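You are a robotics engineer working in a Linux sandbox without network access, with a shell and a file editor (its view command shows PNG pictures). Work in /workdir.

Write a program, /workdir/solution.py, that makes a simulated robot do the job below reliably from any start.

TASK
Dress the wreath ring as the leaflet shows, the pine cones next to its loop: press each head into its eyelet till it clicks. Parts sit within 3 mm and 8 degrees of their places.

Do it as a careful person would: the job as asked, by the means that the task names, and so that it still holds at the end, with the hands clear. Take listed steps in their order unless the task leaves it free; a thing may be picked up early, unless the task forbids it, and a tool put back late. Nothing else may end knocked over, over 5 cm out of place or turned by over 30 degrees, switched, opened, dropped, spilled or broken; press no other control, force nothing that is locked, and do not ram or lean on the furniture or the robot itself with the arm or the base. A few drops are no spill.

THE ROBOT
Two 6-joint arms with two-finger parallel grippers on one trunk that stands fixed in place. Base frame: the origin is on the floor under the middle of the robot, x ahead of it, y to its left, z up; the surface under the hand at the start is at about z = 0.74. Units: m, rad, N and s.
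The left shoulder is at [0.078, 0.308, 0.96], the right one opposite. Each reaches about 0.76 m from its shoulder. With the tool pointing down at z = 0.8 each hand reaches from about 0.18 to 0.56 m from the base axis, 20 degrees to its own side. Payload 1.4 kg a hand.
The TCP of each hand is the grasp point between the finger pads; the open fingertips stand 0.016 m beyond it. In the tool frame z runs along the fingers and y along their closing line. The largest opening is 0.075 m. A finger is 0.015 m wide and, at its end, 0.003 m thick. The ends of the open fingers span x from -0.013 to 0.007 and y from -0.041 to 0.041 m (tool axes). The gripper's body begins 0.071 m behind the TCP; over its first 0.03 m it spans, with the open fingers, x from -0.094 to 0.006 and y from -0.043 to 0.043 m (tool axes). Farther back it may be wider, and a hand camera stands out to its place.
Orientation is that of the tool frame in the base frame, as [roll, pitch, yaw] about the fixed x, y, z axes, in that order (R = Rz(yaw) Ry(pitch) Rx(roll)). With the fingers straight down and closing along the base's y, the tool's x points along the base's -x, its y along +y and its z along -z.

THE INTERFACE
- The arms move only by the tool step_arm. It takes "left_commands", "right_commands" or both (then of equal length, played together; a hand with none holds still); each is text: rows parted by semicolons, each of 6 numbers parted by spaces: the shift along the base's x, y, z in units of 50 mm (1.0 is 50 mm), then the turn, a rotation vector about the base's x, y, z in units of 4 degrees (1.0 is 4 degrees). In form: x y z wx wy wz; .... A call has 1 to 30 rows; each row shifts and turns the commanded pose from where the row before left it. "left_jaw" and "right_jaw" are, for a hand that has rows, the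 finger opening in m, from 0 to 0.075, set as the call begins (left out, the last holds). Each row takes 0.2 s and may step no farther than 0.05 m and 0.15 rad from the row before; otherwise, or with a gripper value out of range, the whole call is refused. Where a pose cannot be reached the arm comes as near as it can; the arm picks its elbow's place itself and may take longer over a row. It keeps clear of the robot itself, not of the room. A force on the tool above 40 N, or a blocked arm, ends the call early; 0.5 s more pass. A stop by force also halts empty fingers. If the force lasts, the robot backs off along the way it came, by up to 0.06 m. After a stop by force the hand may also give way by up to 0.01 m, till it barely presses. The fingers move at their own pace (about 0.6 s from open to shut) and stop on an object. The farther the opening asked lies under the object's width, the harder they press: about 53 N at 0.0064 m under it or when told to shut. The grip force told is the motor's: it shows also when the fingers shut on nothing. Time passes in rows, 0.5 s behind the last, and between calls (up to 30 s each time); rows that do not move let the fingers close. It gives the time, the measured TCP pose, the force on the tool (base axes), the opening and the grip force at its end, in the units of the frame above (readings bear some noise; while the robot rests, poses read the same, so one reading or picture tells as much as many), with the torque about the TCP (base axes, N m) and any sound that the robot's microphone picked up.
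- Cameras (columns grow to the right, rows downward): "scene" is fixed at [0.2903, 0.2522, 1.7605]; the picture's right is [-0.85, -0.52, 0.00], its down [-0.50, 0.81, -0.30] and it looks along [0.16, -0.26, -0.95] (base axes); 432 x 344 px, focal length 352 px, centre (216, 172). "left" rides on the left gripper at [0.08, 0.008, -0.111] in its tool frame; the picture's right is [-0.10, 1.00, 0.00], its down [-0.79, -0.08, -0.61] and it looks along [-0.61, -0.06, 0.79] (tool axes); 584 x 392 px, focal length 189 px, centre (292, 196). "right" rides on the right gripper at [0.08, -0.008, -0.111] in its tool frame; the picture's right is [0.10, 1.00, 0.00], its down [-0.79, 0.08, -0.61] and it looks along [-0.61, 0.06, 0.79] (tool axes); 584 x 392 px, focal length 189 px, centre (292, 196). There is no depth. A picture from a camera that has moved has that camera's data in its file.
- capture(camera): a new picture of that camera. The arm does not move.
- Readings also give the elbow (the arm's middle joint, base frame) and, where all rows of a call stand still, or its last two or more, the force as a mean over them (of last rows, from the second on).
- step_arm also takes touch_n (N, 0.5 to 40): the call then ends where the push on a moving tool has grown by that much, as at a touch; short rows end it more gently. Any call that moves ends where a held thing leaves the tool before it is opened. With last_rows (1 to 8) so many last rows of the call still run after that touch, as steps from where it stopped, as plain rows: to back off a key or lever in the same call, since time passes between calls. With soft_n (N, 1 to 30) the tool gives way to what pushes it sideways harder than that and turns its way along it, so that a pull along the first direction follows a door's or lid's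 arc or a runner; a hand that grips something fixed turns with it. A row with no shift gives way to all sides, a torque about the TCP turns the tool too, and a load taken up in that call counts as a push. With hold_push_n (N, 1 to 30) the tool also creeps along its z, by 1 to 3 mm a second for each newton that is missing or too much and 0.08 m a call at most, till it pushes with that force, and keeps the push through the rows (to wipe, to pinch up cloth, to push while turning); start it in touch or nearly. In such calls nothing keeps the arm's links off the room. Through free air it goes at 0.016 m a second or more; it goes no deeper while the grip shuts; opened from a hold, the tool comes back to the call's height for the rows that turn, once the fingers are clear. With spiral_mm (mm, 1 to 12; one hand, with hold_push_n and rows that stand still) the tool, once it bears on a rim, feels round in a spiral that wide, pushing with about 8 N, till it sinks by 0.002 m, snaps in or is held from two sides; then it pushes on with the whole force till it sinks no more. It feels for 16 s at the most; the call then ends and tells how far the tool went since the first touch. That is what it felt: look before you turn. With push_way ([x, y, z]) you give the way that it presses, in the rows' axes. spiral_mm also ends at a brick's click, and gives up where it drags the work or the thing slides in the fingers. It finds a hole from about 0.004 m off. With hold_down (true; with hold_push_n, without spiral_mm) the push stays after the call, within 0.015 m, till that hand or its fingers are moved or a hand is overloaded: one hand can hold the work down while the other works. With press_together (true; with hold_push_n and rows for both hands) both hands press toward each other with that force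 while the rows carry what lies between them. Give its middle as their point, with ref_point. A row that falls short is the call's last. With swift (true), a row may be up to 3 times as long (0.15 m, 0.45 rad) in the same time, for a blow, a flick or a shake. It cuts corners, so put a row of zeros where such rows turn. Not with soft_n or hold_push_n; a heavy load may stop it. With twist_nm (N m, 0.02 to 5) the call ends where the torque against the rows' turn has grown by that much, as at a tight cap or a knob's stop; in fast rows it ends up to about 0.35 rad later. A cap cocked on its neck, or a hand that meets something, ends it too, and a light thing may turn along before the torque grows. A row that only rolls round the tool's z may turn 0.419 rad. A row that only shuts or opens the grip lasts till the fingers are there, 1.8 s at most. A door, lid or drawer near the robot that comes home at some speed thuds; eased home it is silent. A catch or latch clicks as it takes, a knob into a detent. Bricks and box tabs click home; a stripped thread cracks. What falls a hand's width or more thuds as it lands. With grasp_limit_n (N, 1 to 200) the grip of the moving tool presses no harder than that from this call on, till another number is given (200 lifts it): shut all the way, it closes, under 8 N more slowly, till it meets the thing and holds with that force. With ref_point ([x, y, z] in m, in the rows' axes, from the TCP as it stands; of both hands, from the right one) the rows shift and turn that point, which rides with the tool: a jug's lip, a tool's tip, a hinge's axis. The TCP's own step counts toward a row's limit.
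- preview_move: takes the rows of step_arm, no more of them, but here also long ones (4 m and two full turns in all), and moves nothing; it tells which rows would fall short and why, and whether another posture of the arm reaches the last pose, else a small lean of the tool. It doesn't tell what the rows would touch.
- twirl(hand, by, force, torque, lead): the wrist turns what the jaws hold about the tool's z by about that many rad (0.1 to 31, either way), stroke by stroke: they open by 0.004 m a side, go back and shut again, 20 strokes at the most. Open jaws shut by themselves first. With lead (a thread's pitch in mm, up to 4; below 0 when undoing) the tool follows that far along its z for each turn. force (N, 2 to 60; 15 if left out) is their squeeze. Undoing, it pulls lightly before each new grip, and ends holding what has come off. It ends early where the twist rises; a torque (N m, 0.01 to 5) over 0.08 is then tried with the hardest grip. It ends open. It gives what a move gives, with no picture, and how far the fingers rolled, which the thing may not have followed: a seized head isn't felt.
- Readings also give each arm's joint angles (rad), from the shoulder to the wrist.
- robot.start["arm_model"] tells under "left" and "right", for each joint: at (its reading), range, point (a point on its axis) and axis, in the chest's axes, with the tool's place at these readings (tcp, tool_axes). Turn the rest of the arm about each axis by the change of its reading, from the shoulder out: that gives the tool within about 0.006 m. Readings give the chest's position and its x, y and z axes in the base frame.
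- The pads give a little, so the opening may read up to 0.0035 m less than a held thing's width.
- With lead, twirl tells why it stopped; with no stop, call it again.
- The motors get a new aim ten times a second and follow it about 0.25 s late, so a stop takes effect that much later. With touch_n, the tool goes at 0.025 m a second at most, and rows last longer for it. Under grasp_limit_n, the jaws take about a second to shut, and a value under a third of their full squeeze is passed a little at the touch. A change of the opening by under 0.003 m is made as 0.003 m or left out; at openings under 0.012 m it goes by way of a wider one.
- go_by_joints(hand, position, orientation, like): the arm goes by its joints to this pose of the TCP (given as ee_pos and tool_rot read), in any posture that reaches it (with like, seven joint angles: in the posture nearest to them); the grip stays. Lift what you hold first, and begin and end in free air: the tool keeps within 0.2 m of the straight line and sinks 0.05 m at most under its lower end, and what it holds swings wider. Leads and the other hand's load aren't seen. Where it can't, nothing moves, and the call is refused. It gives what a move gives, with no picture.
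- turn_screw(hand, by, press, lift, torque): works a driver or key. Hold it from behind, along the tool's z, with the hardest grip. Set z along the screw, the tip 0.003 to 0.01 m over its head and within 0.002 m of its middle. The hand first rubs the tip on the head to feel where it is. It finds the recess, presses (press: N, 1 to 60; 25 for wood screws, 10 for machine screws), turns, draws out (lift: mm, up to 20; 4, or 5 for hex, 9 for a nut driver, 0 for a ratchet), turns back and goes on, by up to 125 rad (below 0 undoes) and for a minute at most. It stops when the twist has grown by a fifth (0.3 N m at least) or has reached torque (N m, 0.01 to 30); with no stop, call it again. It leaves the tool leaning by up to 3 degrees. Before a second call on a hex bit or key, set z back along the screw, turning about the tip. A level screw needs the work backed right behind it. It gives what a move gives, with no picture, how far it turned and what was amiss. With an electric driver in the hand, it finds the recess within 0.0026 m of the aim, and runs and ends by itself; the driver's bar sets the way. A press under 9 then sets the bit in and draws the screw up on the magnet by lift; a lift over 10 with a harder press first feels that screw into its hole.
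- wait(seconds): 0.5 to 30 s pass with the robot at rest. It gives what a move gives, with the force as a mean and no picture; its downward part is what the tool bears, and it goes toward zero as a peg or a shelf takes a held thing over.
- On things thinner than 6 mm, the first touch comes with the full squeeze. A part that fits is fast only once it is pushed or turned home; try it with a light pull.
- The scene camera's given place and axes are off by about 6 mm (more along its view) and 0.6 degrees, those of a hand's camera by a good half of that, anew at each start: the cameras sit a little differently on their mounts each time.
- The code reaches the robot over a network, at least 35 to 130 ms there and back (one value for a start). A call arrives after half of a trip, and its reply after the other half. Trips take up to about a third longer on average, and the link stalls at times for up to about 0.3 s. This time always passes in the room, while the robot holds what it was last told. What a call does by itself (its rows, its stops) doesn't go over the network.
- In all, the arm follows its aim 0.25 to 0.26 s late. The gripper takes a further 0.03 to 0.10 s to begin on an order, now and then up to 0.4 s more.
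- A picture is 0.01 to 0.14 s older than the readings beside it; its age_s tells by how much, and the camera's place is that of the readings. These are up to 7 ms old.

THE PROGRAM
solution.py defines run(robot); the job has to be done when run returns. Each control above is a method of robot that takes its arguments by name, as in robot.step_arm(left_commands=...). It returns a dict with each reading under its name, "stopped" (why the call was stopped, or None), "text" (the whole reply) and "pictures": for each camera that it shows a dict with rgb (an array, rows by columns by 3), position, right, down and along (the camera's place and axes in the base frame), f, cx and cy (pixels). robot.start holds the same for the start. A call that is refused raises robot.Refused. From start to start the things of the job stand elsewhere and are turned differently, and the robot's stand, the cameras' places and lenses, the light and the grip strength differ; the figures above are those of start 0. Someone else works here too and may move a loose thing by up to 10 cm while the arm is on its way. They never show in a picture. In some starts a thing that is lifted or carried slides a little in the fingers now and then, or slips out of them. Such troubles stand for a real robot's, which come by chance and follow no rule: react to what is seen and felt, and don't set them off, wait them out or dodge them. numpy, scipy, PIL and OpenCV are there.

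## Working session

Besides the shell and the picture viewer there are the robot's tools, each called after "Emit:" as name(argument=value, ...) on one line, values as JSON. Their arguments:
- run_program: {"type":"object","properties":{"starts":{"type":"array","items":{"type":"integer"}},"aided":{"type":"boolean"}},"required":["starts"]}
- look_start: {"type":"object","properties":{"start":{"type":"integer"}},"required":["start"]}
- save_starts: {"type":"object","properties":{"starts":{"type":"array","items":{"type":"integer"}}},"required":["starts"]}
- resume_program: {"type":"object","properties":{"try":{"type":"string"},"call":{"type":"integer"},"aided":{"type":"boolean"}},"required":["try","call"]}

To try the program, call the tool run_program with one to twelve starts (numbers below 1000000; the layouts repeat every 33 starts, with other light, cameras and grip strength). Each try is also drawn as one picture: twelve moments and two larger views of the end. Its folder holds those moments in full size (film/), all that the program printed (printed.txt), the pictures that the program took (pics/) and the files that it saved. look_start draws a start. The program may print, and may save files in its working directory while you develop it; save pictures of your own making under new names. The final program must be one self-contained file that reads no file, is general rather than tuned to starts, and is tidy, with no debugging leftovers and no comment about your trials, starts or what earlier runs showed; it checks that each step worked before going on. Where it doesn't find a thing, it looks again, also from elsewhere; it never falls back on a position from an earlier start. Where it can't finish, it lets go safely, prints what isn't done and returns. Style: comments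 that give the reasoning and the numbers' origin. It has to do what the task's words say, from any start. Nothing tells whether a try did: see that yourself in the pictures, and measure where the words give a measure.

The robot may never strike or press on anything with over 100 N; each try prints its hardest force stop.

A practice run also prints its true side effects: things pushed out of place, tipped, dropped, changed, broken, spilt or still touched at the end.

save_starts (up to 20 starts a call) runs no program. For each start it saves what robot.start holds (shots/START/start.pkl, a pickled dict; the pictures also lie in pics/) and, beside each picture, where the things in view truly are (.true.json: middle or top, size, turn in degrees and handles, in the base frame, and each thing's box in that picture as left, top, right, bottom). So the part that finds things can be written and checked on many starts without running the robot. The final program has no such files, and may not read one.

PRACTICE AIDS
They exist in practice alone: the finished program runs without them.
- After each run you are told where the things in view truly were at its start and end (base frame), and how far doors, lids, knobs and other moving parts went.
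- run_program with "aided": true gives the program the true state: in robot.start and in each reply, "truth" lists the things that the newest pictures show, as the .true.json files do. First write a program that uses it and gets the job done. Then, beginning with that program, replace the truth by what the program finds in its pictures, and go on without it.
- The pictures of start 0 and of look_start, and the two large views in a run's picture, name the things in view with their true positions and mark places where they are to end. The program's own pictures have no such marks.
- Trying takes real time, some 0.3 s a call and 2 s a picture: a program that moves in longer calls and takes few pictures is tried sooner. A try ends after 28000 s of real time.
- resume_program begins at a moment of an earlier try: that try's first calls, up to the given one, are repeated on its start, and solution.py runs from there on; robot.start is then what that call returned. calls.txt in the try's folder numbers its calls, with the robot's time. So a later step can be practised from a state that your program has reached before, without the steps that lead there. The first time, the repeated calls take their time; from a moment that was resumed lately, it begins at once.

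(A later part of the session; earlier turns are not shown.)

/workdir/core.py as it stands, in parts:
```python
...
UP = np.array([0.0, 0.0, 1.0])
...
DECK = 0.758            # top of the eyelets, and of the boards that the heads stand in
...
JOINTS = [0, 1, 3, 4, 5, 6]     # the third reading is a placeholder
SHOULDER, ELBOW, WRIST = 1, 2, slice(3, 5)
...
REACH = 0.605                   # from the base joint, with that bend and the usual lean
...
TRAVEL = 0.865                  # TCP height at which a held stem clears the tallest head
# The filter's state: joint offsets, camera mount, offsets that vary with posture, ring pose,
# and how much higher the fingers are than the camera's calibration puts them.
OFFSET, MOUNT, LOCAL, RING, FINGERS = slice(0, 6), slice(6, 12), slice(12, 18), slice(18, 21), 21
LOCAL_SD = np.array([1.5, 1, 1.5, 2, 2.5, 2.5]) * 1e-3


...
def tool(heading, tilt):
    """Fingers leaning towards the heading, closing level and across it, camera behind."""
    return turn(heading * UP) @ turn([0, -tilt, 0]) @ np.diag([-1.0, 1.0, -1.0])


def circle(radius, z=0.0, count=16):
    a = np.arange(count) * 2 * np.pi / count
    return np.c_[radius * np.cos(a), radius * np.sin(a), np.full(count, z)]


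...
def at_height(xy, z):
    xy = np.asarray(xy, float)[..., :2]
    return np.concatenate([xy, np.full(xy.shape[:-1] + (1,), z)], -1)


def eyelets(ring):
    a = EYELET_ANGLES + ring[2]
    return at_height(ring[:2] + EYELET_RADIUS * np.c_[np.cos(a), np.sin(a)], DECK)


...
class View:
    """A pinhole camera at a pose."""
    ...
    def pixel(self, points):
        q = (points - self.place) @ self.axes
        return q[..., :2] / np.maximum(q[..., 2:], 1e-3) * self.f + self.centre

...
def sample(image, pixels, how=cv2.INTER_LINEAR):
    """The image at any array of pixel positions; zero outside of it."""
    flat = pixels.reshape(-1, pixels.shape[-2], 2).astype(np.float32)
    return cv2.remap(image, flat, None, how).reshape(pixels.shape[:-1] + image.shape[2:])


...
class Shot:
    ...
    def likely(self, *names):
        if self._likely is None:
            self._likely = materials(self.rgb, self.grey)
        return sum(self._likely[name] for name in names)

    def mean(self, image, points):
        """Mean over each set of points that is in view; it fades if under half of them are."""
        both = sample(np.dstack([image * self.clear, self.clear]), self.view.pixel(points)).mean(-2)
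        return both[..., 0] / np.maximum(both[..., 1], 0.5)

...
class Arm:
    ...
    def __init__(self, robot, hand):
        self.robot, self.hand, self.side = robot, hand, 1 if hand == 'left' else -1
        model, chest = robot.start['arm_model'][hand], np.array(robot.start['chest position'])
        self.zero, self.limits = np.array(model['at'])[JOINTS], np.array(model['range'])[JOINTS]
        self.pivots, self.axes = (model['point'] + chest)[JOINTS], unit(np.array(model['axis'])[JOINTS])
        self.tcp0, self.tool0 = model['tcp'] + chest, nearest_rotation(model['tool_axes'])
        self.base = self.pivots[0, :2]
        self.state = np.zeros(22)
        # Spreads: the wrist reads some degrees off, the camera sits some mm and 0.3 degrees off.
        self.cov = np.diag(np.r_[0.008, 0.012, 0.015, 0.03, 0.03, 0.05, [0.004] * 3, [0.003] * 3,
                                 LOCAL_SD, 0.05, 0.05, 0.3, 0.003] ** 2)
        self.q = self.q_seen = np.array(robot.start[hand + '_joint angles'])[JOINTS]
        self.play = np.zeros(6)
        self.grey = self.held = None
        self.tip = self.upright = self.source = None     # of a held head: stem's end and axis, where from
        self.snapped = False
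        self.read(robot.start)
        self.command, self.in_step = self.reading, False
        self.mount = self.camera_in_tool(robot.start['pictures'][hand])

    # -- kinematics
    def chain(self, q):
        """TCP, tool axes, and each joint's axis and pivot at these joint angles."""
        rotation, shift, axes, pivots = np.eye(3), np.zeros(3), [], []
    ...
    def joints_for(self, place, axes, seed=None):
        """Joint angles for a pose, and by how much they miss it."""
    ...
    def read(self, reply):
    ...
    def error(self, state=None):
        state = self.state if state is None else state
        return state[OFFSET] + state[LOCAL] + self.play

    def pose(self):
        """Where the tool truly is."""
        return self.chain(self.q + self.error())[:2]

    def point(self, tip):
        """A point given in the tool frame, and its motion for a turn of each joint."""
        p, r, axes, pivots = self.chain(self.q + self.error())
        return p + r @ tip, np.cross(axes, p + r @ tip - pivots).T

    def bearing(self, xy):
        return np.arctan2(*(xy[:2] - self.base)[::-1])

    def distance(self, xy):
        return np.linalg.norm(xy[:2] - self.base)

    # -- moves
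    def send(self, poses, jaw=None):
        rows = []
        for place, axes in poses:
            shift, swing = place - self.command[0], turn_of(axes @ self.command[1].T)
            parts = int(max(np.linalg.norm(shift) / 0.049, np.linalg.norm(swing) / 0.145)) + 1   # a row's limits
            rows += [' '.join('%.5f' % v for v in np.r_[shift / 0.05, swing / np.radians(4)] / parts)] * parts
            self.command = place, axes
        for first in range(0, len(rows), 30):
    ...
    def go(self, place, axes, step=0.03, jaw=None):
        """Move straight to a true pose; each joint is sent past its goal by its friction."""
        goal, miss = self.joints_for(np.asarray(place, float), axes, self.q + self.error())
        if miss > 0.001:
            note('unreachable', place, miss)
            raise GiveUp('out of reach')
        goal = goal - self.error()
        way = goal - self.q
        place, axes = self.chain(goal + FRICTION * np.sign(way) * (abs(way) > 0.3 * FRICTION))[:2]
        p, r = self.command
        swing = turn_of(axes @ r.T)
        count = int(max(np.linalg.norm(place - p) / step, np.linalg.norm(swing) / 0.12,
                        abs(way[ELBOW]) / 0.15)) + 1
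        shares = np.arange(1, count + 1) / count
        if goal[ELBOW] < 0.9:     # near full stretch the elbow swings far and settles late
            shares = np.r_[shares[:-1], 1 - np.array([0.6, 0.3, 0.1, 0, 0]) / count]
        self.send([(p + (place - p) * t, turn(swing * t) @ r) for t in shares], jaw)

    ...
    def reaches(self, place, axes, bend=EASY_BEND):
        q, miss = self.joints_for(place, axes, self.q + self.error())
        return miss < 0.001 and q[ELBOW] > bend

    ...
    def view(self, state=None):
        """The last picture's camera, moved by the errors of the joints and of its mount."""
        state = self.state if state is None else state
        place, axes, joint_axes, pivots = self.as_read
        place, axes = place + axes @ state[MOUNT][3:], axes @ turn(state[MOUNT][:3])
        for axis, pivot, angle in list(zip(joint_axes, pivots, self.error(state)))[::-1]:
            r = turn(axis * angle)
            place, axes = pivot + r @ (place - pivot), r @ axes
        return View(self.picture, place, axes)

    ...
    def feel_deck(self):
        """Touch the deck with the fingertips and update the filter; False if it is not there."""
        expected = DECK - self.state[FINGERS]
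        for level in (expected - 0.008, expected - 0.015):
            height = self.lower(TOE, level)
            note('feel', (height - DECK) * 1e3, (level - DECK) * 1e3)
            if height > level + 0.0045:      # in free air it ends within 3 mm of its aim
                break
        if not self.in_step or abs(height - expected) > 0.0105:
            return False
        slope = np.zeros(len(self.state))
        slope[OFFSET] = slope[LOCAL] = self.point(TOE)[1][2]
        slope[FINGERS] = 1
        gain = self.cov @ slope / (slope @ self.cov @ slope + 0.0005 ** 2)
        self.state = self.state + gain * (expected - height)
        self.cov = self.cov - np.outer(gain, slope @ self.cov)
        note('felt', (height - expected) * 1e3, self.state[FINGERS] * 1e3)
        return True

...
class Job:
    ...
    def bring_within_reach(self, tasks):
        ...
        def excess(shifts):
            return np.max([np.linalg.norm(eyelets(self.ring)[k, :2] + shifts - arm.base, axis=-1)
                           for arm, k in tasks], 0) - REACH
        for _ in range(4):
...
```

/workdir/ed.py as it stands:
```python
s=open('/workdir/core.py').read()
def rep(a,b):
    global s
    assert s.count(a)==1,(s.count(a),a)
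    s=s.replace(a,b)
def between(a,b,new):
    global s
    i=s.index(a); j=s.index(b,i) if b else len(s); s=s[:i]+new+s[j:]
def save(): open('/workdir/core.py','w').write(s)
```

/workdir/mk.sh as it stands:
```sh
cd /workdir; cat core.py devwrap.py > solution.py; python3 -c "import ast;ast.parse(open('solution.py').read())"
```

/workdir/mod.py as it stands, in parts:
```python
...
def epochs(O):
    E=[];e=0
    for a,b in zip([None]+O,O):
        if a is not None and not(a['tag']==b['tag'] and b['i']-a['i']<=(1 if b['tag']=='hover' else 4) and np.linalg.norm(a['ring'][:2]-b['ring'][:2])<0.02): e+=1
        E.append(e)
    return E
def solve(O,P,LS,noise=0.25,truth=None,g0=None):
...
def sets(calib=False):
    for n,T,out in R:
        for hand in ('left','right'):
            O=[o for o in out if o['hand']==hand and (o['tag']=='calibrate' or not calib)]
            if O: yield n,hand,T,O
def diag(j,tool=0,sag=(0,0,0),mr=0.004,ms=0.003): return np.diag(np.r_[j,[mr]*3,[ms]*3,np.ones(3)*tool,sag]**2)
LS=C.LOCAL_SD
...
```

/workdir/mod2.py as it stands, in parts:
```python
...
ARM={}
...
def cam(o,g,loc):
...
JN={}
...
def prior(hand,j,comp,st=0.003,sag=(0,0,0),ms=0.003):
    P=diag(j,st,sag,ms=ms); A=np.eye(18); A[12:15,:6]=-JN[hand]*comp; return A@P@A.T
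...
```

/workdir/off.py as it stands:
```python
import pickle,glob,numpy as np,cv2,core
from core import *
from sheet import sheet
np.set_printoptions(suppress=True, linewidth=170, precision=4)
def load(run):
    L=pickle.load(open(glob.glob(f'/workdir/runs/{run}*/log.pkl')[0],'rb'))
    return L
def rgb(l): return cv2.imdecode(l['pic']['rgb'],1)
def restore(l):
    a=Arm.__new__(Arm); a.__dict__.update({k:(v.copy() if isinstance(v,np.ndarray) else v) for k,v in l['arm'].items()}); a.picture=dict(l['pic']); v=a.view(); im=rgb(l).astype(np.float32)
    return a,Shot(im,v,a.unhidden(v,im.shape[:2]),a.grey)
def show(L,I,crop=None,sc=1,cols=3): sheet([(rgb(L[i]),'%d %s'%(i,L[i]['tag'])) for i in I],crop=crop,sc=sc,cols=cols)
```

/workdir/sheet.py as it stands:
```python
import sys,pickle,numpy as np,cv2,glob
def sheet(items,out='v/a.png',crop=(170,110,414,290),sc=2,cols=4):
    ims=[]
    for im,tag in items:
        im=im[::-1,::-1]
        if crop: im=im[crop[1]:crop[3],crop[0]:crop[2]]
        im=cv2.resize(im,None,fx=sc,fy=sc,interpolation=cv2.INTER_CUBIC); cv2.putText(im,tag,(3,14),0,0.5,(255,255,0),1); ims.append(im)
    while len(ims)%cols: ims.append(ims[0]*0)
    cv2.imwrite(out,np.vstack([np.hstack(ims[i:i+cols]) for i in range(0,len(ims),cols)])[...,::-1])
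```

```bash
cd /workdir; cat > mod3.py <<'E'
import mod2
from mod2 import *
from scipy.optimize import minimize
D=[]
for n,hand,T,O in sets():
    P=prior(hand,[0.008,0.012,0.015,0.04,0.03,0.04],1,0.004,(0.01,0.01,0.03))
    x,c=solve(O,P,LS); E=epochs(O); ne=E[-1]+1
    rows=[]
    for v,(o,e) in enumerate(zip(O,E)):
        I=np.r_[0:18,18+3*e:21+3*e,18+3*ne+6*v:24+3*ne+6*v]
        f=lambda y:(cam(o,y[:18],y[21:]).pixel(eyelets(y[18:21])[o['numbers']])-o['pixels']).ravel()/0.25
        r=f(x[I]); J=np.array([f(x[I]+1e-6*k)-r for k in np.eye(27)]).T/1e-6
        w=(1+(r/2)**2)**-0.25
        # residual = J(y - y_lin) + r ; ring relative to its solution
        y=x[I].copy(); y[18:21]=0
        rows.append((e,J*w[:,None],(r-J@y)*w,o['q'],o['tag']))
    st=pickle.load(open(f'shots/{n%33}/start.pkl','rb')); q0=np.array(st[hand+'_joint angles'])[C.JOINTS]
    p,r_,ja,piv=ARM[hand].chain(q0)
    D.append(dict(n=n,hand=hand,T=T,rows=rows,ring0=x[18:21],J0=np.cross(ja,p-piv).T,q0=q0,x=x[:18]))
    print(n,hand[0],np.round((x[18:20]-T[:2])*1e3).astype(int),np.round(x[:18]*1e3).astype(int),np.round(p,3))
pickle.dump(D,open('lin.pkl','wb'))
E
time python3 mod3.py
```

```text
0 l [ 1 -1] [  0  -5   4  35  14 -53  -1   0   1   0   0  -3   9  -5  -4  -1   3  11] [0.3 0.4 1. ]
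0 r [-1  3] [  0   0   3 -20  -4 -56   3  -1  -1   0  -1  -2  -4   2   1   0   1   0] [ 0.4 -0.3  1. ]
1 l [5 1] [  0  -2   2  69  49 -11   2   0   1  -1   3  -2  17  -9  -6   0   3  10] [0.3 0.4 1. ]
1 r [1 2] [  0  -4   6  46 -19 -45   4   0  -1   1   0  -5  13  -1  -2  -1   2  10] [ 0.3 -0.2  1. ]
13 l [ 0 -1] [  0  -5   8  -3  -6 -74   1  -2   0  -3   0   1   1  -2  -4   0   3   3] [0.3 0.4 1. ]
13 r [-1  2] [  0  -2   8  -4 -15 -14   5   2   1   3   4   1   1  -2   1  -1   2  15] [ 0.2 -0.5  1. ]
5 l [1 0] [  0  -1   7  36  14 -19  -2  -3  -1  -3  -3   0  11  -3  -4   3   2   4] [0.3 0.1 1. ]
5 r [1 3] [  0  -5  16  42  -4 -47   3   0   0   0   5   0  15   1   0  -4   3  11] [ 0.3 -0.2  1. ]
6 l [ 0 -4] [  0   5   1 -59  -6 -30   0   1   1   0   1  -1 -13   0   1   1   3  15] [0.3 0.1 1. ]
6 r [1 3] [  0   6   0 -50  -3  51  -3   3   1   5   1  -1 -11  -3   2   1   2   8] [ 0.3 -0.2  1. ]
7 l [ 4 -1] [  0  -1   2   5  35 -19  -2   0   1  -1   1  -3   1  -7  -2   0   2  10] [0.3 0.4 1. ]
7 r [-1  2] [  0   2   3 -16 -12  50   4   0   0   1   3   4  -3  -4   1   1   1   7] [ 0.2 -0.5  1. ]
8 l [ 0 -2] [  0  -1   4  10  -6 -52   3   0   1   0   3  -6   4  -1  -3  -1   2  12] [0.3 0.4 1. ]
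8 r [-2  3] [  0   0   6  29 -23  -8   4  -1   0   0   0  -6   9  -3  -1   1   2   3] [ 0.2 -0.5  1. ]
9 l [3 1] [ 0 -3  2 32 23 29  1  1  0 -1  3 -3  8 -3 -3 -1  2 13] [0.3 0.1 1. ]
9 r [2 2] [ 0 -5  4 26 -1 33  4 -1 -1  2 -1 -5  7 -2 -4 -1  2  5] [ 0.2 -0.5  1. ]
40 l [3 0] [  0   1  -2   5  32 -10   1   0  -1   1  -1  -4   1  -5  -1   5   3  -1] [0.3 0.4 1. ]
40 r [0 2] [  0   1  -1 -13  -9  47   4   0   0   2   2   0  -3  -3   0   5   3   8] [ 0.2 -0.5  1. ]
43 l [-2 -1] [ 1 -1 10 37 -7 -4  5 -4 -2 -5  1  3 12  1 -3 -1  3  1] [0.3 0.4 1. ]
43 r [0 1] [ 0  2  9  4 19  5  4  0  0 -1  1  5  4  3  2  2  2  4] [ 0.2 -0.5  1. ]
44 l [ 1 -2] [ 1  5 -2 70 -3 31  6 -1 -1 -2  0 -2 16  2 -3 -2  3  8] [0.3 0.4 1. ]
44 r [2 1] [  0   0  -6 -29  18  31   3   1   0   3   3   2  -8   2   0   2   1   3] [ 0.2 -0.5  1. ]
46 l [-1 -2] [  0   1   7 -10  -9 -69  -1  -1   0   0   2   1   0  -1   0   2   3   3] [0.3 0.4 1. ]
46 r [0 3] [  0   0   3  -4 -11 -13   6   1   0   1   0  -8   0  -1   2   1   3  12] [ 0.2 -0.5  1. ]
47 l [-2 -1] [  0   0  12 -13 -13  -5   2  -1  -1   1   2   2   1   2   1  -1   3   5] [0.3 0.4 1. ]
47 r [-1  3] [  0   3  -2  -3   6 -21   5   0   0  -1   3  -1  -1   2   0   4   3  -2] [ 0.3 -0.2  1. ]
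48 l [ 2 -2] [ -1   0  11 -58   6  36   2  -1  -1  -2   2  -4 -10   0   4   2   4   8] [0.3 0.5 1. ]
48 r [0 4] [  0   3   0 -19 -10  38   4   1   1   1   1  -3  -4  -3   4   1   1   9] [ 0.3 -0.5  1. ]
49 l [ 2 -4] [  -2    5    2 -114   30    5    4   -1   -1   -1    4    2  -25   -5    5    3    1    6] [0.3 0.4 1. ]
49 r [-2  6] [  1   1   5  40  -1  -7   2   0   0   2  -1   0  11   0  -2   2   5 -11] [ 0.3 -0.2  1. ]
50 l [ 2 -1] [  0  -1   7 -44  20 -49   3  -1   0  -2   0   1  -8  -5   0   2   3   2] [0.3 0.4 1. ]
50 r [1 2] [ 0 -1 -6 17 22  0  1 -1  0 -3  2  0  2  3 -3  4  2  4] [ 0.2 -0.5  1. ]
51 l [-2 -1] [  0   3   0  15 -10  -5   5   0   0   0  -2   3   4   2  -2   3   3  12] [0.3 0.1 1. ]
51 r [1 2] [  0   1  -3 -51  10 -15   0   2   1   3  -1   5 -13   2   1   3   1  -2] [ 0.3 -0.2  1. ]
52 l [2 0] [ 1  2  2 46 25 36  2 -2 -1 -4 -1  2 11 -2 -2  1  3  6] [0.3 0.1 1. ]
52 r [-4  6] [  0   3  16 -48 -41 -15  -2   3   1   2   1  -1  -6  -6   6  -1   3   2] [ 0.2 -0.5  1. ]
53 l [-2 -2] [  0   2  10 -51 -23  18   3  -2  -2   0   0  -3  -8   4   2  -3   3   4] [0.3 0.1 1. ]
53 r [0 3] [  1   1   2  51  17 -25   0   0   0  -1   3  -1  13   4   1   2   3   8] [ 0.2 -0.5  1. ]
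54 l [-2 -1] [  0   2  -1  45  -9 -16   3  -2  -1  -1   2  -2  10   1  -1   4   3  13] [0.3 0.1 1. ]
54 r [-3  4] [  0   1   5 -11 -34 -57   3   2   0   4  -2   0  -1  -3   1   2   2  -2] [ 0.2 -0.5  1. ]
real	0m18.254s
user	0m19.342s
sys	0m0.120s
```

```bash
cd /workdir; cat > mod4.py <<'E'
import os; os.environ['OMP_NUM_THREADS']='1'
from mod2 import *
from scipy.optimize import minimize
D=pickle.load(open('lin.pkl','rb'))
def reduce(d,LS,useT=True):
    """information about the 18 globals after marginalising rings and locals"""
    H=np.zeros((18,18)); b=np.zeros(18); c=0
    for e in sorted({r[0] for r in d['rows']}):
        He=np.zeros((21,21)); be=np.zeros(21)
        for _,J,r,q,tag in [r for r in d['rows'] if r[0]==e]:
            Jl=J[:,21:]*LS; S=np.eye(len(r))+Jl@Jl.T; Si=np.linalg.inv(S); G=J[:,:21]
            He+=G.T@Si@G; be+=G.T@Si@r; c+=r@Si@r+np.linalg.slogdet(S)[1]
        pi=np.array([1/0.05**2,1/0.05**2,1/0.3**2]); m=np.zeros(3)
        if e==0 and useT: pi=np.array([1/0.001**2,1/0.001**2,1/0.012**2]); m=d['T']-d['ring0']
        He[18:,18:]+=np.diag(pi); be[18:]-=pi*m; c+=m@(pi*m)
        K=np.linalg.inv(He[18:,18:]); X=He[:18,18:]
        H+=He[:18,:18]-X@K@X.T; b+=be[:18]-X@K@be[18:]; c+=np.linalg.slogdet(He[18:,18:])[1]-be[18:]@K@be[18:]
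    return H,b,c
def ev(red,P,mean):
    H,b,c=red; c=c+2*b@mean+mean@H@mean; b=b+H@mean
    A=np.eye(18)+P@H
    return c-b@np.linalg.solve(A,P@b)+np.linalg.slogdet(A)[1]
def build(h,J):
    s=np.exp(h[:14]); P=np.diag(np.r_[s[:6],[s[6]]*3,[s[7]]*3,s[8],s[8],s[9],s[10:13]]**2); A=np.eye(18); A[12:15,:6]=-J
    return A@P@A.T
def total(h,reds,mode,mean): return sum(ev(r,build(h,d['J0'] if mode=='start' else JN[d['hand']]*(mode=='nom')),mean) for r,d in zip(reds,D))
LS=C.LOCAL_SD.copy()
reds=[reduce(d,LS) for d in D]
h0=np.log([0.008,0.012,0.015,0.04,0.03,0.04,0.004,0.003,0.003,0.003,0.003,0.003,0.01,1])
for mode in ('none','nom','start'):
    for free in (0,1):
        f=lambda y: total(y[:14],reds,mode,np.r_[y[14:]*1e-3] if free else np.zeros(18))+0.1*((y[:14]-h0)**2).sum()
        o=minimize(f,np.r_[h0,np.zeros(18*free)],method='L-BFGS-B',options=dict(maxiter=60))
        print(mode,round(o.fun),np.exp(o.x[:13])*1e3,o.x[14:])
h=o.x[:14]; mean=o.x[14:]*1e-3
g=lambda l: total(h,[reduce(d,np.exp(l)) for d in D],'start',mean)
o=minimize(g,np.log(LS),method='L-BFGS-B',options=dict(maxiter=12,eps=1e-3)); print(round(o.fun),np.exp(o.x)*1e3)
E
time python3 mod4.py
```

```text
none 18148 [ 1.1  0.9  1.3 38.4 19.  35.1  3.7  2.7  7.   1.5  0.7 23.4  4.3] []
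none 18030 [ 0.9  0.4  1.6 39.  19.  34.   1.5  2.6  6.7  1.6  0.5  0.9  2.9] [-1.7 -3.1  1.3 -0.1  1.2 -5.9  4.2 -2.4  2.3  0.4  1.6 -1.1  1.1 -2.1 -1.3  5.5 16.2  3. ]
nom 17955 [ 4.2  0.8  4.6 39.7 19.1 35.   3.3  2.7  1.5  1.   0.9 18.8  4. ] []
nom 17767 [ 4.1  0.7  2.9 38.5 19.2 33.4  1.4  2.8  0.2  0.9  0.7  1.1  4.1] [-3.  -2.3  1.1 -0.1  2.4 -6.9  4.3 -2.   2.1  0.3  1.6 -1.1  0.5 -0.8 -1.3  4.5 15.1  2.9]
start 18060 [ 4.2  0.8  1.5 39.4 18.9 35.   3.5  2.7  4.2  0.5  0.8 24.3  3.9] []
start 17934 [ 3.2  0.4  2.8 39.3 19.4 34.   1.5  2.7  3.8  1.   0.5  0.6  2.7] [-3.  -3.7  2.   0.3  3.9 -7.2  4.2 -2.3  2.2  0.4  1.6 -1.2  0.9 -0.8 -1.4  5.6 16.   3. ]
17520 [1.1 1.2 0.2 0.7 1.  1.5]
real	0m22.518s
user	0m22.407s
sys	0m0.088s
```

```bash
cd /workdir; python3 - <<'E'
from ed import *
between('''# The filter's state: joint offsets''','''LOCAL_SD = ''','''# The filter's state: joint offsets, camera mount, offsets that vary with posture, ring pose,
# shift of the whole arm, and how much higher the fingers are than all this puts them.
OFFSET, MOUNT, LOCAL, RING, SHIFT = slice(0, 6), slice(6, 12), slice(12, 18), slice(18, 21), slice(21, 24)
FINGERS = 24
''')
rep('LOCAL_SD = np.array([1.5, 1, 1.5, 2, 2.5, 2.5]) * 1e-3','LOCAL_SD = np.array([1.3, 1.2, 1, 1.5, 1.5, 2]) * 1e-3')
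between('''        self.state = np.zeros(22)''','''        self.play = np.zeros(6)''','''        self.q = self.q_seen = np.array(robot.start[hand + '_joint angles'])[JOINTS]
        # Spreads: the wrist reads some degrees off, the camera sits some mm and 0.3 degrees off.
        self.state = np.zeros(25)
        self.cov = np.diag(np.r_[0.005, 0.005, 0.008, 0.045, 0.03, 0.045, [0.004] * 3, [0.003] * 3,
                                 LOCAL_SD, 0.05, 0.05, 0.3, [0.002] * 3, 0.002] ** 2)
        # Even so, fingers that point down over the table are only some mm from where they are
        # read.  So the shift of the arm goes with the offsets, and undoes their effect there.
        tcp, _, axes, pivots = self.chain(self.joints_for(np.r_[self.base + [0.35, 0], 0.85], tool(0, 0))[0])
        tie = np.eye(len(self.state))
        tie[SHIFT, OFFSET] = -np.cross(axes, tcp - pivots).T
        self.cov = tie @ self.cov @ tie.T
''')
rep('''        return self.chain(self.q + self.error())[:2]
''','''        place, axes = self.chain(self.q + self.error())[:2]
        return place + self.state[SHIFT], axes
''')
rep('''        return p + r @ tip, np.cross(axes, p + r @ tip - pivots).T
''','''        return p + r @ tip + self.state[SHIFT], np.cross(axes, p + r @ tip - pivots).T
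''')
between('''    def bearing(self, xy):''','''    # -- moves''','''    def solve(self, place, axes):
        """The joint readings that go with a true pose, and by how much they miss it."""
        q, miss = self.joints_for(place - self.state[SHIFT], axes, self.q + self.error())
        return q - self.error(), miss

    def bearing(self, xy):
        return np.arctan2(*(xy[:2] - self.base - self.state[SHIFT][:2])[::-1])

    def distance(self, xy):
        return np.linalg.norm(xy[..., :2] - self.base - self.state[SHIFT][:2], axis=-1)

''')
rep('''        goal, miss = self.joints_for(np.asarray(place, float), axes, self.q + self.error())
''','''        goal, miss = self.solve(place, axes)
''')
rep('''        goal = goal - self.error()
''','')
rep('''        q, miss = self.joints_for(place, axes, self.q + self.error())
        return miss < 0.001 and q[ELBOW] > bend''','''        q, miss = self.solve(place, axes)
        return miss < 0.001 and q[ELBOW] > bend''')
rep('''        return View(self.picture, place, axes)''','''        return View(self.picture, place + state[SHIFT], axes)''')
rep('''        slope[FINGERS] = 1
''','''        slope[SHIFT], slope[FINGERS] = UP, 1
''')
rep('''            return np.max([np.linalg.norm(eyelets(self.ring)[k, :2] + shifts - arm.base, axis=-1)
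                           for arm, k in tasks], 0) - REACH''','''            return np.max([arm.distance(eyelets(self.ring)[k, :2] + shifts) for arm, k in tasks], 0) - REACH''')
save()
E
grep -n "\.base\|joints_for" core.py; sh mk.sh
```

```text
391:        self.base = self.pivots[0, :2]
399:        tcp, _, axes, pivots = self.chain(self.joints_for(np.r_[self.base + [0.35, 0], 0.85], tool(0, 0))[0])
422:    def joints_for(self, place, axes, seed=None):
442:        q = self.joints_for(*self.reading, told)[0]
465:        q, miss = self.joints_for(place - self.state[SHIFT], axes, self.q + self.error())
469:        return np.arctan2(*(xy[:2] - self.base - self.state[SHIFT][:2])[::-1])
472:        return np.linalg.norm(xy[..., :2] - self.base - self.state[SHIFT][:2], axis=-1)
```

Emit:
run_program(starts=[47,48,49,53])

```text
start 47: the program ran to its end; ended at 499 s after 428 calls; force stops 0; side effects: none; picture: runs/031_start47/film.png
truly, at the start (base frame, m): wreath ring middle [0.539, 0.03, 0.753], turned -89.0 degrees; cream rose middle [0.541, 0.233, 0.766], turned 19.0 degrees; teal succulent middle [0.466, 0.312, 0.765], turned -92.0 degrees; red berry cluster middle [0.512, -0.28, 0.766], turned 155.0 degrees; cream rose middle [0.531, -0.206, 0.766], turned 118.0 degrees; teal succulent middle [0.588, -0.299, 0.765], turned -131.0 degrees; pine cone middle [0.463, 0.236, 0.77], turned -55.0 degrees; pine cone middle [0.682, -0.245, 0.77], turned -94.0 degrees; teal succulent middle [0.619, 0.23, 0.765], turned 93.0 degrees; cream rose middle [0.606, -0.226, 0.766], turned -168.0 degrees; red berry cluster middle [0.622, 0.306, 0.766], turned 56.0 degrees; teal succulent middle [0.544, 0.309, 0.765], turned -18.0 degrees; small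 leaf ring middle [0.488, 0.487, 0.751], turned -44.0 degrees; drilled board middle [0.597, -0.262, 0.749], turned -104.0 degrees; medium petal ring middle [0.49, 0.624, 0.754], turned 25.0 degrees; square post middle [0.514, -0.482, 0.751], turned -90.0 degrees
truly, at the end (base frame, m): wreath ring middle [0.493, 0.016, 0.753], turned -87.0 degrees; cream rose middle [0.487, 0.117, 0.767], turned 3.0 degrees; teal succulent middle [0.541, 0.096, 0.765], turned -117.0 degrees; red berry cluster middle [0.441, -0.079, 0.766], turned 149.0 degrees; cream rose middle [0.376, 0.01, 0.767], turned -178.0 degrees; teal succulent middle [0.549, -0.057, 0.765], turned -105.0 degrees; pine cone middle [0.575, 0.05, 0.77], turned -72.0 degrees; pine cone middle [0.578, -0.008, 0.77], turned -62.0 degrees; teal succulent middle [0.396, -0.044, 0.765], turned 55.0 degrees; cream rose middle [0.498, -0.084, 0.767], turned -149.0 degrees; red berry cluster middle [0.431, 0.106, 0.766], turned 65.0 degrees; teal succulent middle [0.39, 0.066, 0.765], turned -54.0 degrees; drilled board middle [0.541, 0.271, 0.749], turned -92.0 degrees; square post middle [0.514, -0.482, 0.751], turned -90.0 degrees; small leaf ring middle [0.488, 0.487, 0.751], turned -44.0 degrees; drilled board middle [0.596, -0.262, 0.749], turned -104.0 degrees
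All eleven heads have snapped in.

start 48: the program ran to its end; ended at 496 s after 414 calls; force stops 0; side effects: none; picture: runs/031_start48/film.png
truly, at the start (base frame, m): wreath ring middle [0.553, 0.031, 0.753], turned -95.0 degrees; cream rose middle [0.564, 0.25, 0.766], turned 27.0 degrees; teal succulent middle [0.479, 0.317, 0.765], turned -84.0 degrees; red berry cluster middle [0.481, -0.275, 0.766], turned 155.0 degrees; cream rose middle [0.499, -0.201, 0.766], turned 118.0 degrees; teal succulent middle [0.557, -0.293, 0.765], turned -131.0 degrees; pine cone middle [0.487, 0.242, 0.77], turned -47.0 degrees; pine cone middle [0.651, -0.238, 0.77], turned -94.0 degrees; teal succulent middle [0.642, 0.258, 0.765], turned 101.0 degrees; cream rose middle [0.575, -0.219, 0.766], turned -168.0 degrees; red berry cluster middle [0.634, 0.334, 0.766], turned 64.0 degrees; teal succulent middle [0.556, 0.325, 0.765], turned -10.0 degrees; small leaf ring middle [0.488, 0.487, 0.751], turned -44.0 degrees; square post middle [0.514, -0.482, 0.751], turned -90.0 degrees; square post middle [0.514, -0.54, 0.751], turned -90.0 degrees; medium petal ring middle [0.49, 0.624, 0.754], turned 25.0 degrees
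truly, at the end (base frame, m): wreath ring middle [0.471, 0.049, 0.753], turned -95.0 degrees; cream rose middle [0.478, 0.15, 0.767], turned 14.0 degrees; teal succulent middle [0.528, 0.122, 0.765], turned -107.0 degrees; red berry cluster middle [0.406, -0.038, 0.766], turned 140.0 degrees; cream rose middle [0.354, 0.059, 0.767], turned 173.0 degrees; teal succulent middle [0.516, -0.031, 0.765], turned -102.0 degrees; pine cone middle [0.556, 0.072, 0.77], turned -78.0 degrees; pine cone middle [0.551, 0.014, 0.77], turned -71.0 degrees; teal succulent middle [0.366, 0.003, 0.765], turned 63.0 degrees; cream rose middle [0.462, -0.051, 0.767], turned -145.0 degrees; red berry cluster middle [0.421, 0.146, 0.766], turned 65.0 degrees; teal succulent middle [0.375, 0.113, 0.765], turned -43.0 degrees; drilled board middle [0.559, 0.287, 0.749], turned -84.0 degrees; small leaf ring middle [0.488, 0.487, 0.751], turned -44.0 degrees; square post middle [0.514, -0.482, 0.751], turned -90.0 degrees; drilled board middle [0.565, -0.256, 0.749], turned -104.0 degrees
All eleven heads have snapped in.

start 49: the program ran to its end; ended at 767 s after 651 calls; force stops 1, the hardest at 40 N; side effects: none; picture: runs/031_start49/film.png
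truly, at the start (base frame, m): wreath ring middle [0.567, 0.025, 0.753], turned -86.0 degrees; cream rose middle [0.566, 0.256, 0.766], turned 32.0 degrees; teal succulent middle [0.475, 0.316, 0.765], turned -79.0 degrees; red berry cluster middle [0.478, -0.339, 0.766], turned -173.0 degrees; cream rose middle [0.455, -0.267, 0.766], turned 150.0 degrees; teal succulent middle [0.552, -0.315, 0.765], turned -99.0 degrees; pine cone middle [0.489, 0.242, 0.77], turned -42.0 degrees; pine cone middle [0.603, -0.219, 0.77], turned -62.0 degrees; teal succulent middle [0.642, 0.271, 0.765], turned 106.0 degrees; cream rose middle [0.529, -0.243, 0.766], turned -136.0 degrees; red berry cluster middle [0.628, 0.345, 0.766], turned 69.0 degrees; teal succulent middle [0.551, 0.331, 0.765], turned -5.0 degrees; small leaf ring middle [0.488, 0.487, 0.751], turned -44.0 degrees; medium petal ring middle [0.49, 0.624, 0.754], turned 25.0 degrees; square post middle [0.514, -0.482, 0.751], turned -90.0 degrees; square post middle [0.514, -0.54, 0.751], turned -90.0 degrees
truly, at the end (base frame, m): wreath ring middle [0.485, 0.022, 0.753], turned -87.0 degrees; cream rose middle [0.478, 0.123, 0.767], turned 17.0 degrees; teal succulent middle [0.532, 0.103, 0.765], turned -101.0 degrees; red berry cluster middle [0.433, -0.074, 0.766], turned -171.0 degrees; cream rose middle [0.368, 0.016, 0.766], turned -138.0 degrees; teal succulent middle [0.541, -0.051, 0.765], turned -72.0 degrees; pine cone middle [0.566, 0.056, 0.77], turned -68.0 degrees; pine cone middle [0.569, -0.001, 0.77], turned -40.0 degrees; teal succulent middle [0.387, -0.039, 0.765], turned 66.0 degrees; cream rose middle [0.49, -0.078, 0.767], turned -113.0 degrees; red berry cluster middle [0.422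, 0.112, 0.766], turned 78.0 degrees; teal succulent middle [0.381, 0.072, 0.765], turned -41.0 degrees; drilled board middle [0.54, -0.279, 0.749], turned -72.0 degrees; drilled board middle [0.558, 0.291, 0.749], turned -78.0 degrees; small leaf ring middle [0.488, 0.487, 0.751], turned -44.0 degrees; square post middle [0.514, -0.482, 0.751], turned -90.0 degrees
All eleven heads have snapped in.

start 53: the program ran to its end; ended at 499 s after 433 calls; force stops 0; side effects: none; picture: runs/031_start53/film.png
truly, at the start (base frame, m): wreath ring middle [0.535, 0.018, 0.753], turned -92.0 degrees; cream rose middle [0.529, 0.259, 0.766], turned 21.0 degrees; teal succulent middle [0.452, 0.335, 0.765], turned -90.0 degrees; red berry cluster middle [0.418, -0.285, 0.766], turned 168.0 degrees; cream rose middle [0.419, -0.209, 0.766], turned 131.0 degrees; teal succulent middle [0.496, -0.286, 0.765], turned -118.0 degrees; pine cone middle [0.451, 0.259, 0.77], turned -53.0 degrees; pine cone middle [0.575, -0.211, 0.77], turned -81.0 degrees; teal succulent middle [0.607, 0.259, 0.765], turned 95.0 degrees; cream rose middle [0.497, -0.21, 0.766], turned -155.0 degrees; red berry cluster middle [0.608, 0.335, 0.766], turned 58.0 degrees; teal succulent middle [0.53, 0.335, 0.765], turned -16.0 degrees; small leaf ring middle [0.488, 0.487, 0.751], turned -44.0 degrees; medium petal ring middle [0.49, 0.624, 0.754], turned 25.0 degrees; square post middle [0.514, -0.482, 0.751], turned -90.0 degrees; square post middle [0.514, -0.54, 0.751], turned -90.0 degrees
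truly, at the end (base frame, m): wreath ring middle [0.495, 0.027, 0.753], turned -94.0 degrees; cream rose middle [0.502, 0.128, 0.767], turned 5.0 degrees; teal succulent middle [0.552, 0.101, 0.765], turned -118.0 degrees; red berry cluster middle [0.431, -0.061, 0.766], turned 153.0 degrees; cream rose middle [0.378, 0.036, 0.767], turned -173.0 degrees; teal succulent middle [0.541, -0.053, 0.765], turned -92.0 degrees; pine cone middle [0.58, 0.05, 0.77], turned -86.0 degrees; pine cone middle [0.576, -0.007, 0.77], turned -61.0 degrees; teal succulent middle [0.391, -0.02, 0.765], turned 57.0 degrees; cream rose middle [0.487, -0.073, 0.767], turned -137.0 degrees; red berry cluster middle [0.445, 0.124, 0.766], turned 58.0 degrees; teal succulent middle [0.399, 0.09, 0.765], turned -51.0 degrees; drilled board middle [0.496, -0.248, 0.749], turned -91.0 degrees; drilled board middle [0.529, 0.295, 0.749], turned -90.0 degrees; small leaf ring middle [0.488, 0.487, 0.751], turned -44.0 degrees; square post middle [0.514, -0.482, 0.751], turned -90.0 degrees
All eleven heads have snapped in.
```

```bash
cd /workdir; python3 sum.py 031 1500; for s in 47 48 49 53; do echo $s felt $(grep felt runs/031_start$s/notes.txt | awk '{printf "%.1f ", $4}') F $(grep felt runs/031_start$s/notes.txt | tail -2 | awk '{printf "%.1f ", $5}'); echo $s at $(grep " at " runs/031_start$s/notes.txt | sed 's/.* at \[ *//' | awk '{printf "%.0f ", $1}');  done
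```

```text
== 031_start47 492.1 lands 13 All eleven heads have snapped in.
    l1#33 stem succulent [286.2 153.3] 0.67 [ 5.9 1.1 -0.1] 0.0477 | l6#49 retry | l2#58 retry | l3#79 REGRIP
== 031_start48 488.2 lands 12 All eleven heads have snapped in.
    #7 ring: no match | #12 ring: too few [5, 6, 7, 10] [0, 1, 2, 3, 4, 5, 6, 7, 8, 9, 10] | l6#47 retry | l6#48 REGRIP | l3#74 REGRIP
== 031_start49 758.9 lands 22 All eleven heads have snapped in.
    #14 stop stopped in row 3 (right hand): the force on the tool passed its l | r10#28 retry | l4#47 retry | l6#56 retry | r9#62 REGRIP | r9#62 REGRIP | r9#62 REGRIP | r9#62 REGRIP | r8#77 retry | l2#86 retry | l3#95 retry | l3#99 retry | l3#103 retry | l3#107 retry | l3#111 retry | l3#112 REGRIP | r7#121 retry
== 031_start53 491.7 lands 14 All eleven heads have snapped in.
    #7 ring: too few [5, 6, 7, 8] [0, 1, 2, 3, 4, 5, 6, 7, 8, 9, 10] | #15 ring: too few [4, 5, 6, 7, 8, 9] [0, 1, 2, 3, 4, 5, 6, 7, 8, 9, 10] | r10#24 retry | r10#28 retry | l6#46 stem succulent [288.1 154.8] 0.69 [-4.7 -0.6 -0. ] 0.0468 | l6#52 retry
47 felt -2.5 -1.3 -1.6 -1.4 -0.4 0.1 -0.3 -0.7 0.1 -1.0 -0.4 F 1.5 2.5
47 at -3 6 6 7 6 4 -2 -6 -6 4 3
48 felt -2.1 -2.1 -1.1 -0.9 0.5 -0.6 -0.1 -0.1 0.0 -0.4 -0.4 F 1.9 1.3
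48 at -4 8 5 4 3 5 -7 -2 3 5 5
49 felt -4.4 -1.5 -1.0 -0.8 0.2 -1.8 0.7 0.1 0.2 -0.7 -0.1 F 1.5 3.4
49 at 57 0 -2 3 5 1 3 -7 -10 -2 3 3
53 felt -1.4 -3.1 -0.6 -0.9 -0.4 -0.7 -0.2 0.1 -0.1 -0.8 -0.5 F 2.6 1.0
53 at -2 0 8 9 0 4 3 2 -1 1 2
```

```bash
cd /workdir; grep -v "want\|hole" runs/031_start49/notes.txt | cut -c1-120 > /tmp/n.txt; grep -n "#1[345] " /tmp/n.txt; grep "TASK right 9" -A32 /tmp/n.txt; grep "TASK left 3" -A75 /tmp/n.txt | grep -v " ring "
```

```text
16: 44.0 #13 head list [ 0.54   -0.278   0.3142] 2.8 ['berries', 'rose', 'succulent', 'rose', 'cone']
17: 44.0 #13 tow [0.5527 0.0284 0.0835] [-0.075 -0.005]
18: 48.9 #14 find_ring [0.5532 0.0204 0.1745] 0.9 0.8185
19: 48.9 #14 ring 11 11 1 [0.5522 0.0277 0.0862]
20: 55.9 #14 hook [-0.0007 -0.0002 -0.0001] [-3.4, -2.2, 1.1]
21: 56.9 #14 stop stopped in row 3 (right hand): the force on the tool passed its limit at 40 N (the readings are from afte
22: 56.9 #14 towed [0.5228 0.0231 0.743 ] [-1.0, -0.8, 0.8]
23: 64.9 #15 find_ring [0.5527 0.0232 0.1745] 0.9 0.7694
24: 64.9 #15 ring 9 11 1 [0.5513 0.0279 0.0848]
25: 64.9 #15 tow [0.5513 0.0279 0.0848] [-0.075 -0.005]
338.2 #56 TASK right 9 succulent
341.3 #57 high [ 0.551 -0.315] 0.8203
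343.9 #57 settle [-2.3 -0.6 -2.1]
344.7 #58 at [ 3.  -0.9  0. ] 0.6909 [-1.5 -0.3  0.1]
346.1 #58 feel -4.6 -10.8
346.1 #58 felt -1.8 3.4
348.4 #58 settle [-1.5 -0.3 -3.1]
350.8 #58 grip 0.0477 [-0.1831  0.4314  0.0946]
356.4 #59 stem succulent [291.1 159.1] 0.61 [3.3 0.6 0. ] 0.0477
359.2 #60 ring 4 4 1 [0.4736 0.0217 0.046 ]
361.1 #61 ring 3 3 5 [0.473  0.0223 0.0468]
362.5 #61 aim 1 [-0.3019  0.4293] 14.5
363.7 #61 land 5.8
367.4 #61 press 20 False 11.6
370.4 #61 press 25 False 11.6
372.1 #62 REGRIP
377.6 #62 press 22 False 13.6
380.6 #62 press 26 False 13.6
382.1 #62 REGRIP
382.9 #62 settle [-0.5 -0.3 -1.9]
383.8 #62 settle [-0.5 -0.4 -2.5]
384.6 #62 settle [-2.  -1.1 -2.8]
390.0 #62 press 26 False 14.4
393.5 #62 press 30 False 14.3
395.1 #62 REGRIP
400.5 #62 press 26 False 13.7
403.9 #62 press 30 False 13.5
405.5 #62 REGRIP
406.3 #62 settle [ 0.5 -0.2 -2. ]
407.1 #62 settle [-0.3 -0.6 -2.1]
412.9 #62 HEARD ['heard: snap']
412.9 #62 press 30 True 15.5
417.1 #62 TASK right 5 rose
565.5 #86 TASK left 3 berries
568.7 #87 high [0.631 0.343] 0.8834
571.3 #87 settle [-0.7  0.  -2.2]
572.1 #88 at [ 2.9 -1.2  0. ] 0.8151 [-0.5 -0.2 -1.3]
573.5 #88 feel -2.1 -9.5
573.5 #88 felt -0.6737 1.5
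577.3 #88 grip 0.0468 [-1.5  1.1 -4.1]
584.0 #89 stem berries [289.1 152.1] 0.74 [-0.5 -2.3  0. ] 0.0468
595.7 #91 aim 8 [-1.  0.] 12.6
596.9 #91 land 5.7
600.6 #91 press 20 False 10.0
603.6 #91 press 25 False 10.3
607.9 #93 stem berries [289.1 152.2] 0.77 [-0.5211 -0.0783  0.0019] 0.0468
613.2 #95 aim 1 [-0.1412  0.3235] 11.5
614.4 #95 land -1.8
615.6 #95 land -1.9
620.0 #97 stem berries [289.1 152.1] 0.76 [ 2.5  2.6 -0. ] 0.0468
630.3 #99 aim 7 [ 0.5289 -0.1997] 11.6
631.5 #99 land 4.9
635.3 #99 press 20 False 12.1
638.4 #99 press 25 False 12.2
642.9 #101 stem berries [289.  152.1] 0.78 [ 0.6487  0.8888 -0.0045] 0.0468
649.2 #103 aim 2 [-0.2691 -0.108 ] 10.1
650.4 #103 land 2.7
651.6 #103 land 10.1
655.2 #103 press 20 False 12.7
658.2 #103 press 25 False 12.8
662.4 #105 stem berries [289.1 152. ] 0.75 [-0.8 -1.2  0. ] 0.0468
668.1 #107 aim 1 [ 0.3852 -0.369 ] 11.7
669.3 #107 land 4.3
670.5 #107 land 11.4
674.5 #107 press 20 False 12.5
677.5 #107 press 25 False 12.5
681.9 #109 stem berries [289.1 152.1] 0.74 [-0.1663  0.177   0.0008] 0.0468
687.3 #111 aim 1 [0.0518 0.1485] 9.5
688.5 #111 land 3.6
689.8 #111 land 10.9
693.7 #111 press 20 False 12.7
696.7 #111 press 25 False 12.1
698.5 #112 REGRIP
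699.4 #112 settle [ 1.6 -0.3  2.2]
704.8 #112 HEARD ['heard: snap']
704.8 #112 press 22 True 15.5
711.4 #112 TASK right 7 berries
714.0 #113 high [ 0.478 -0.34 ] 0.8706
716.4 #113 settle [-2.2  0.1 -2.6]
717.3 #114 at [3.  0.3 0. ] 0.8283 [-1.8 -0.3 -1.7]
718.8 #114 feel -3.5 -11.4
718.8 #114 felt -0.1072 3.4
721.0 #114 settle [-2.8  0.7 -2.6]
723.4 #114 grip 0.046 [-0.7989  0.684  -0.6058]
729.6 #115 stem berries [291.5 157.9] 0.73 [ 0.4  1.6 -0. ] 0.046
735.0 #117 aim 1 [0.0307 0.3419] 11.9
736.2 #117 land -0.5173
737.5 #117 land -0.1341
742.0 #119 stem berries [291.6 157.8] 0.71 [ 1.  -1.1 -0. ] 0.046
753.9 #121 aim 8 [0.584  0.5968] 13.1
755.1 #121 land 5.2
758.9 #121 HEARD ['heard: snap']
758.9 #121 press 20 True 11.9
```

```bash
cd /workdir; python3 -c "
from off import *
L=load('031_start49')
items=[]
for i in (62,92,100,112):
    a,s=restore(L[i]); ring=L[i]['ring']
    band = at_height(ring, 0) + np.vstack([circle(r, DECK, 48) for r in (0.092, 0.112)])
    print(i,L[i]['tag'],L[i]['call'],s.mean(s.likely('table','wood'),band[None])[0], s.mean(s.likely('wood'),band[None])[0], sample(s.clear,s.view.pixel(band)).mean())
    im=rgb(L[i]).copy(); px=s.view.pixel(band); v=sample(s.likely('table','wood')*s.clear,px); c=sample(s.clear,px)
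    for p,w,cc in zip(px,v,c):
        if cc>0.5: cv2.circle(im,tuple(p.round().astype(int)),1,(255,0,0) if w>0.3 else (0,255,0),-1)
    items.append((im,str(i)))
sheet(items,crop=(92,130,492,392),sc=1.5,cols=2)
"
```

```text
62 place 314 0.009769024 0.0007833496 0.46061197
92 place 508 0.07716864 0.031296607 0.55199176
100 place 542 0.087855384 0.040984623 0.55251056
112 place 591 0.044875048 0.02450037 0.55340576
```

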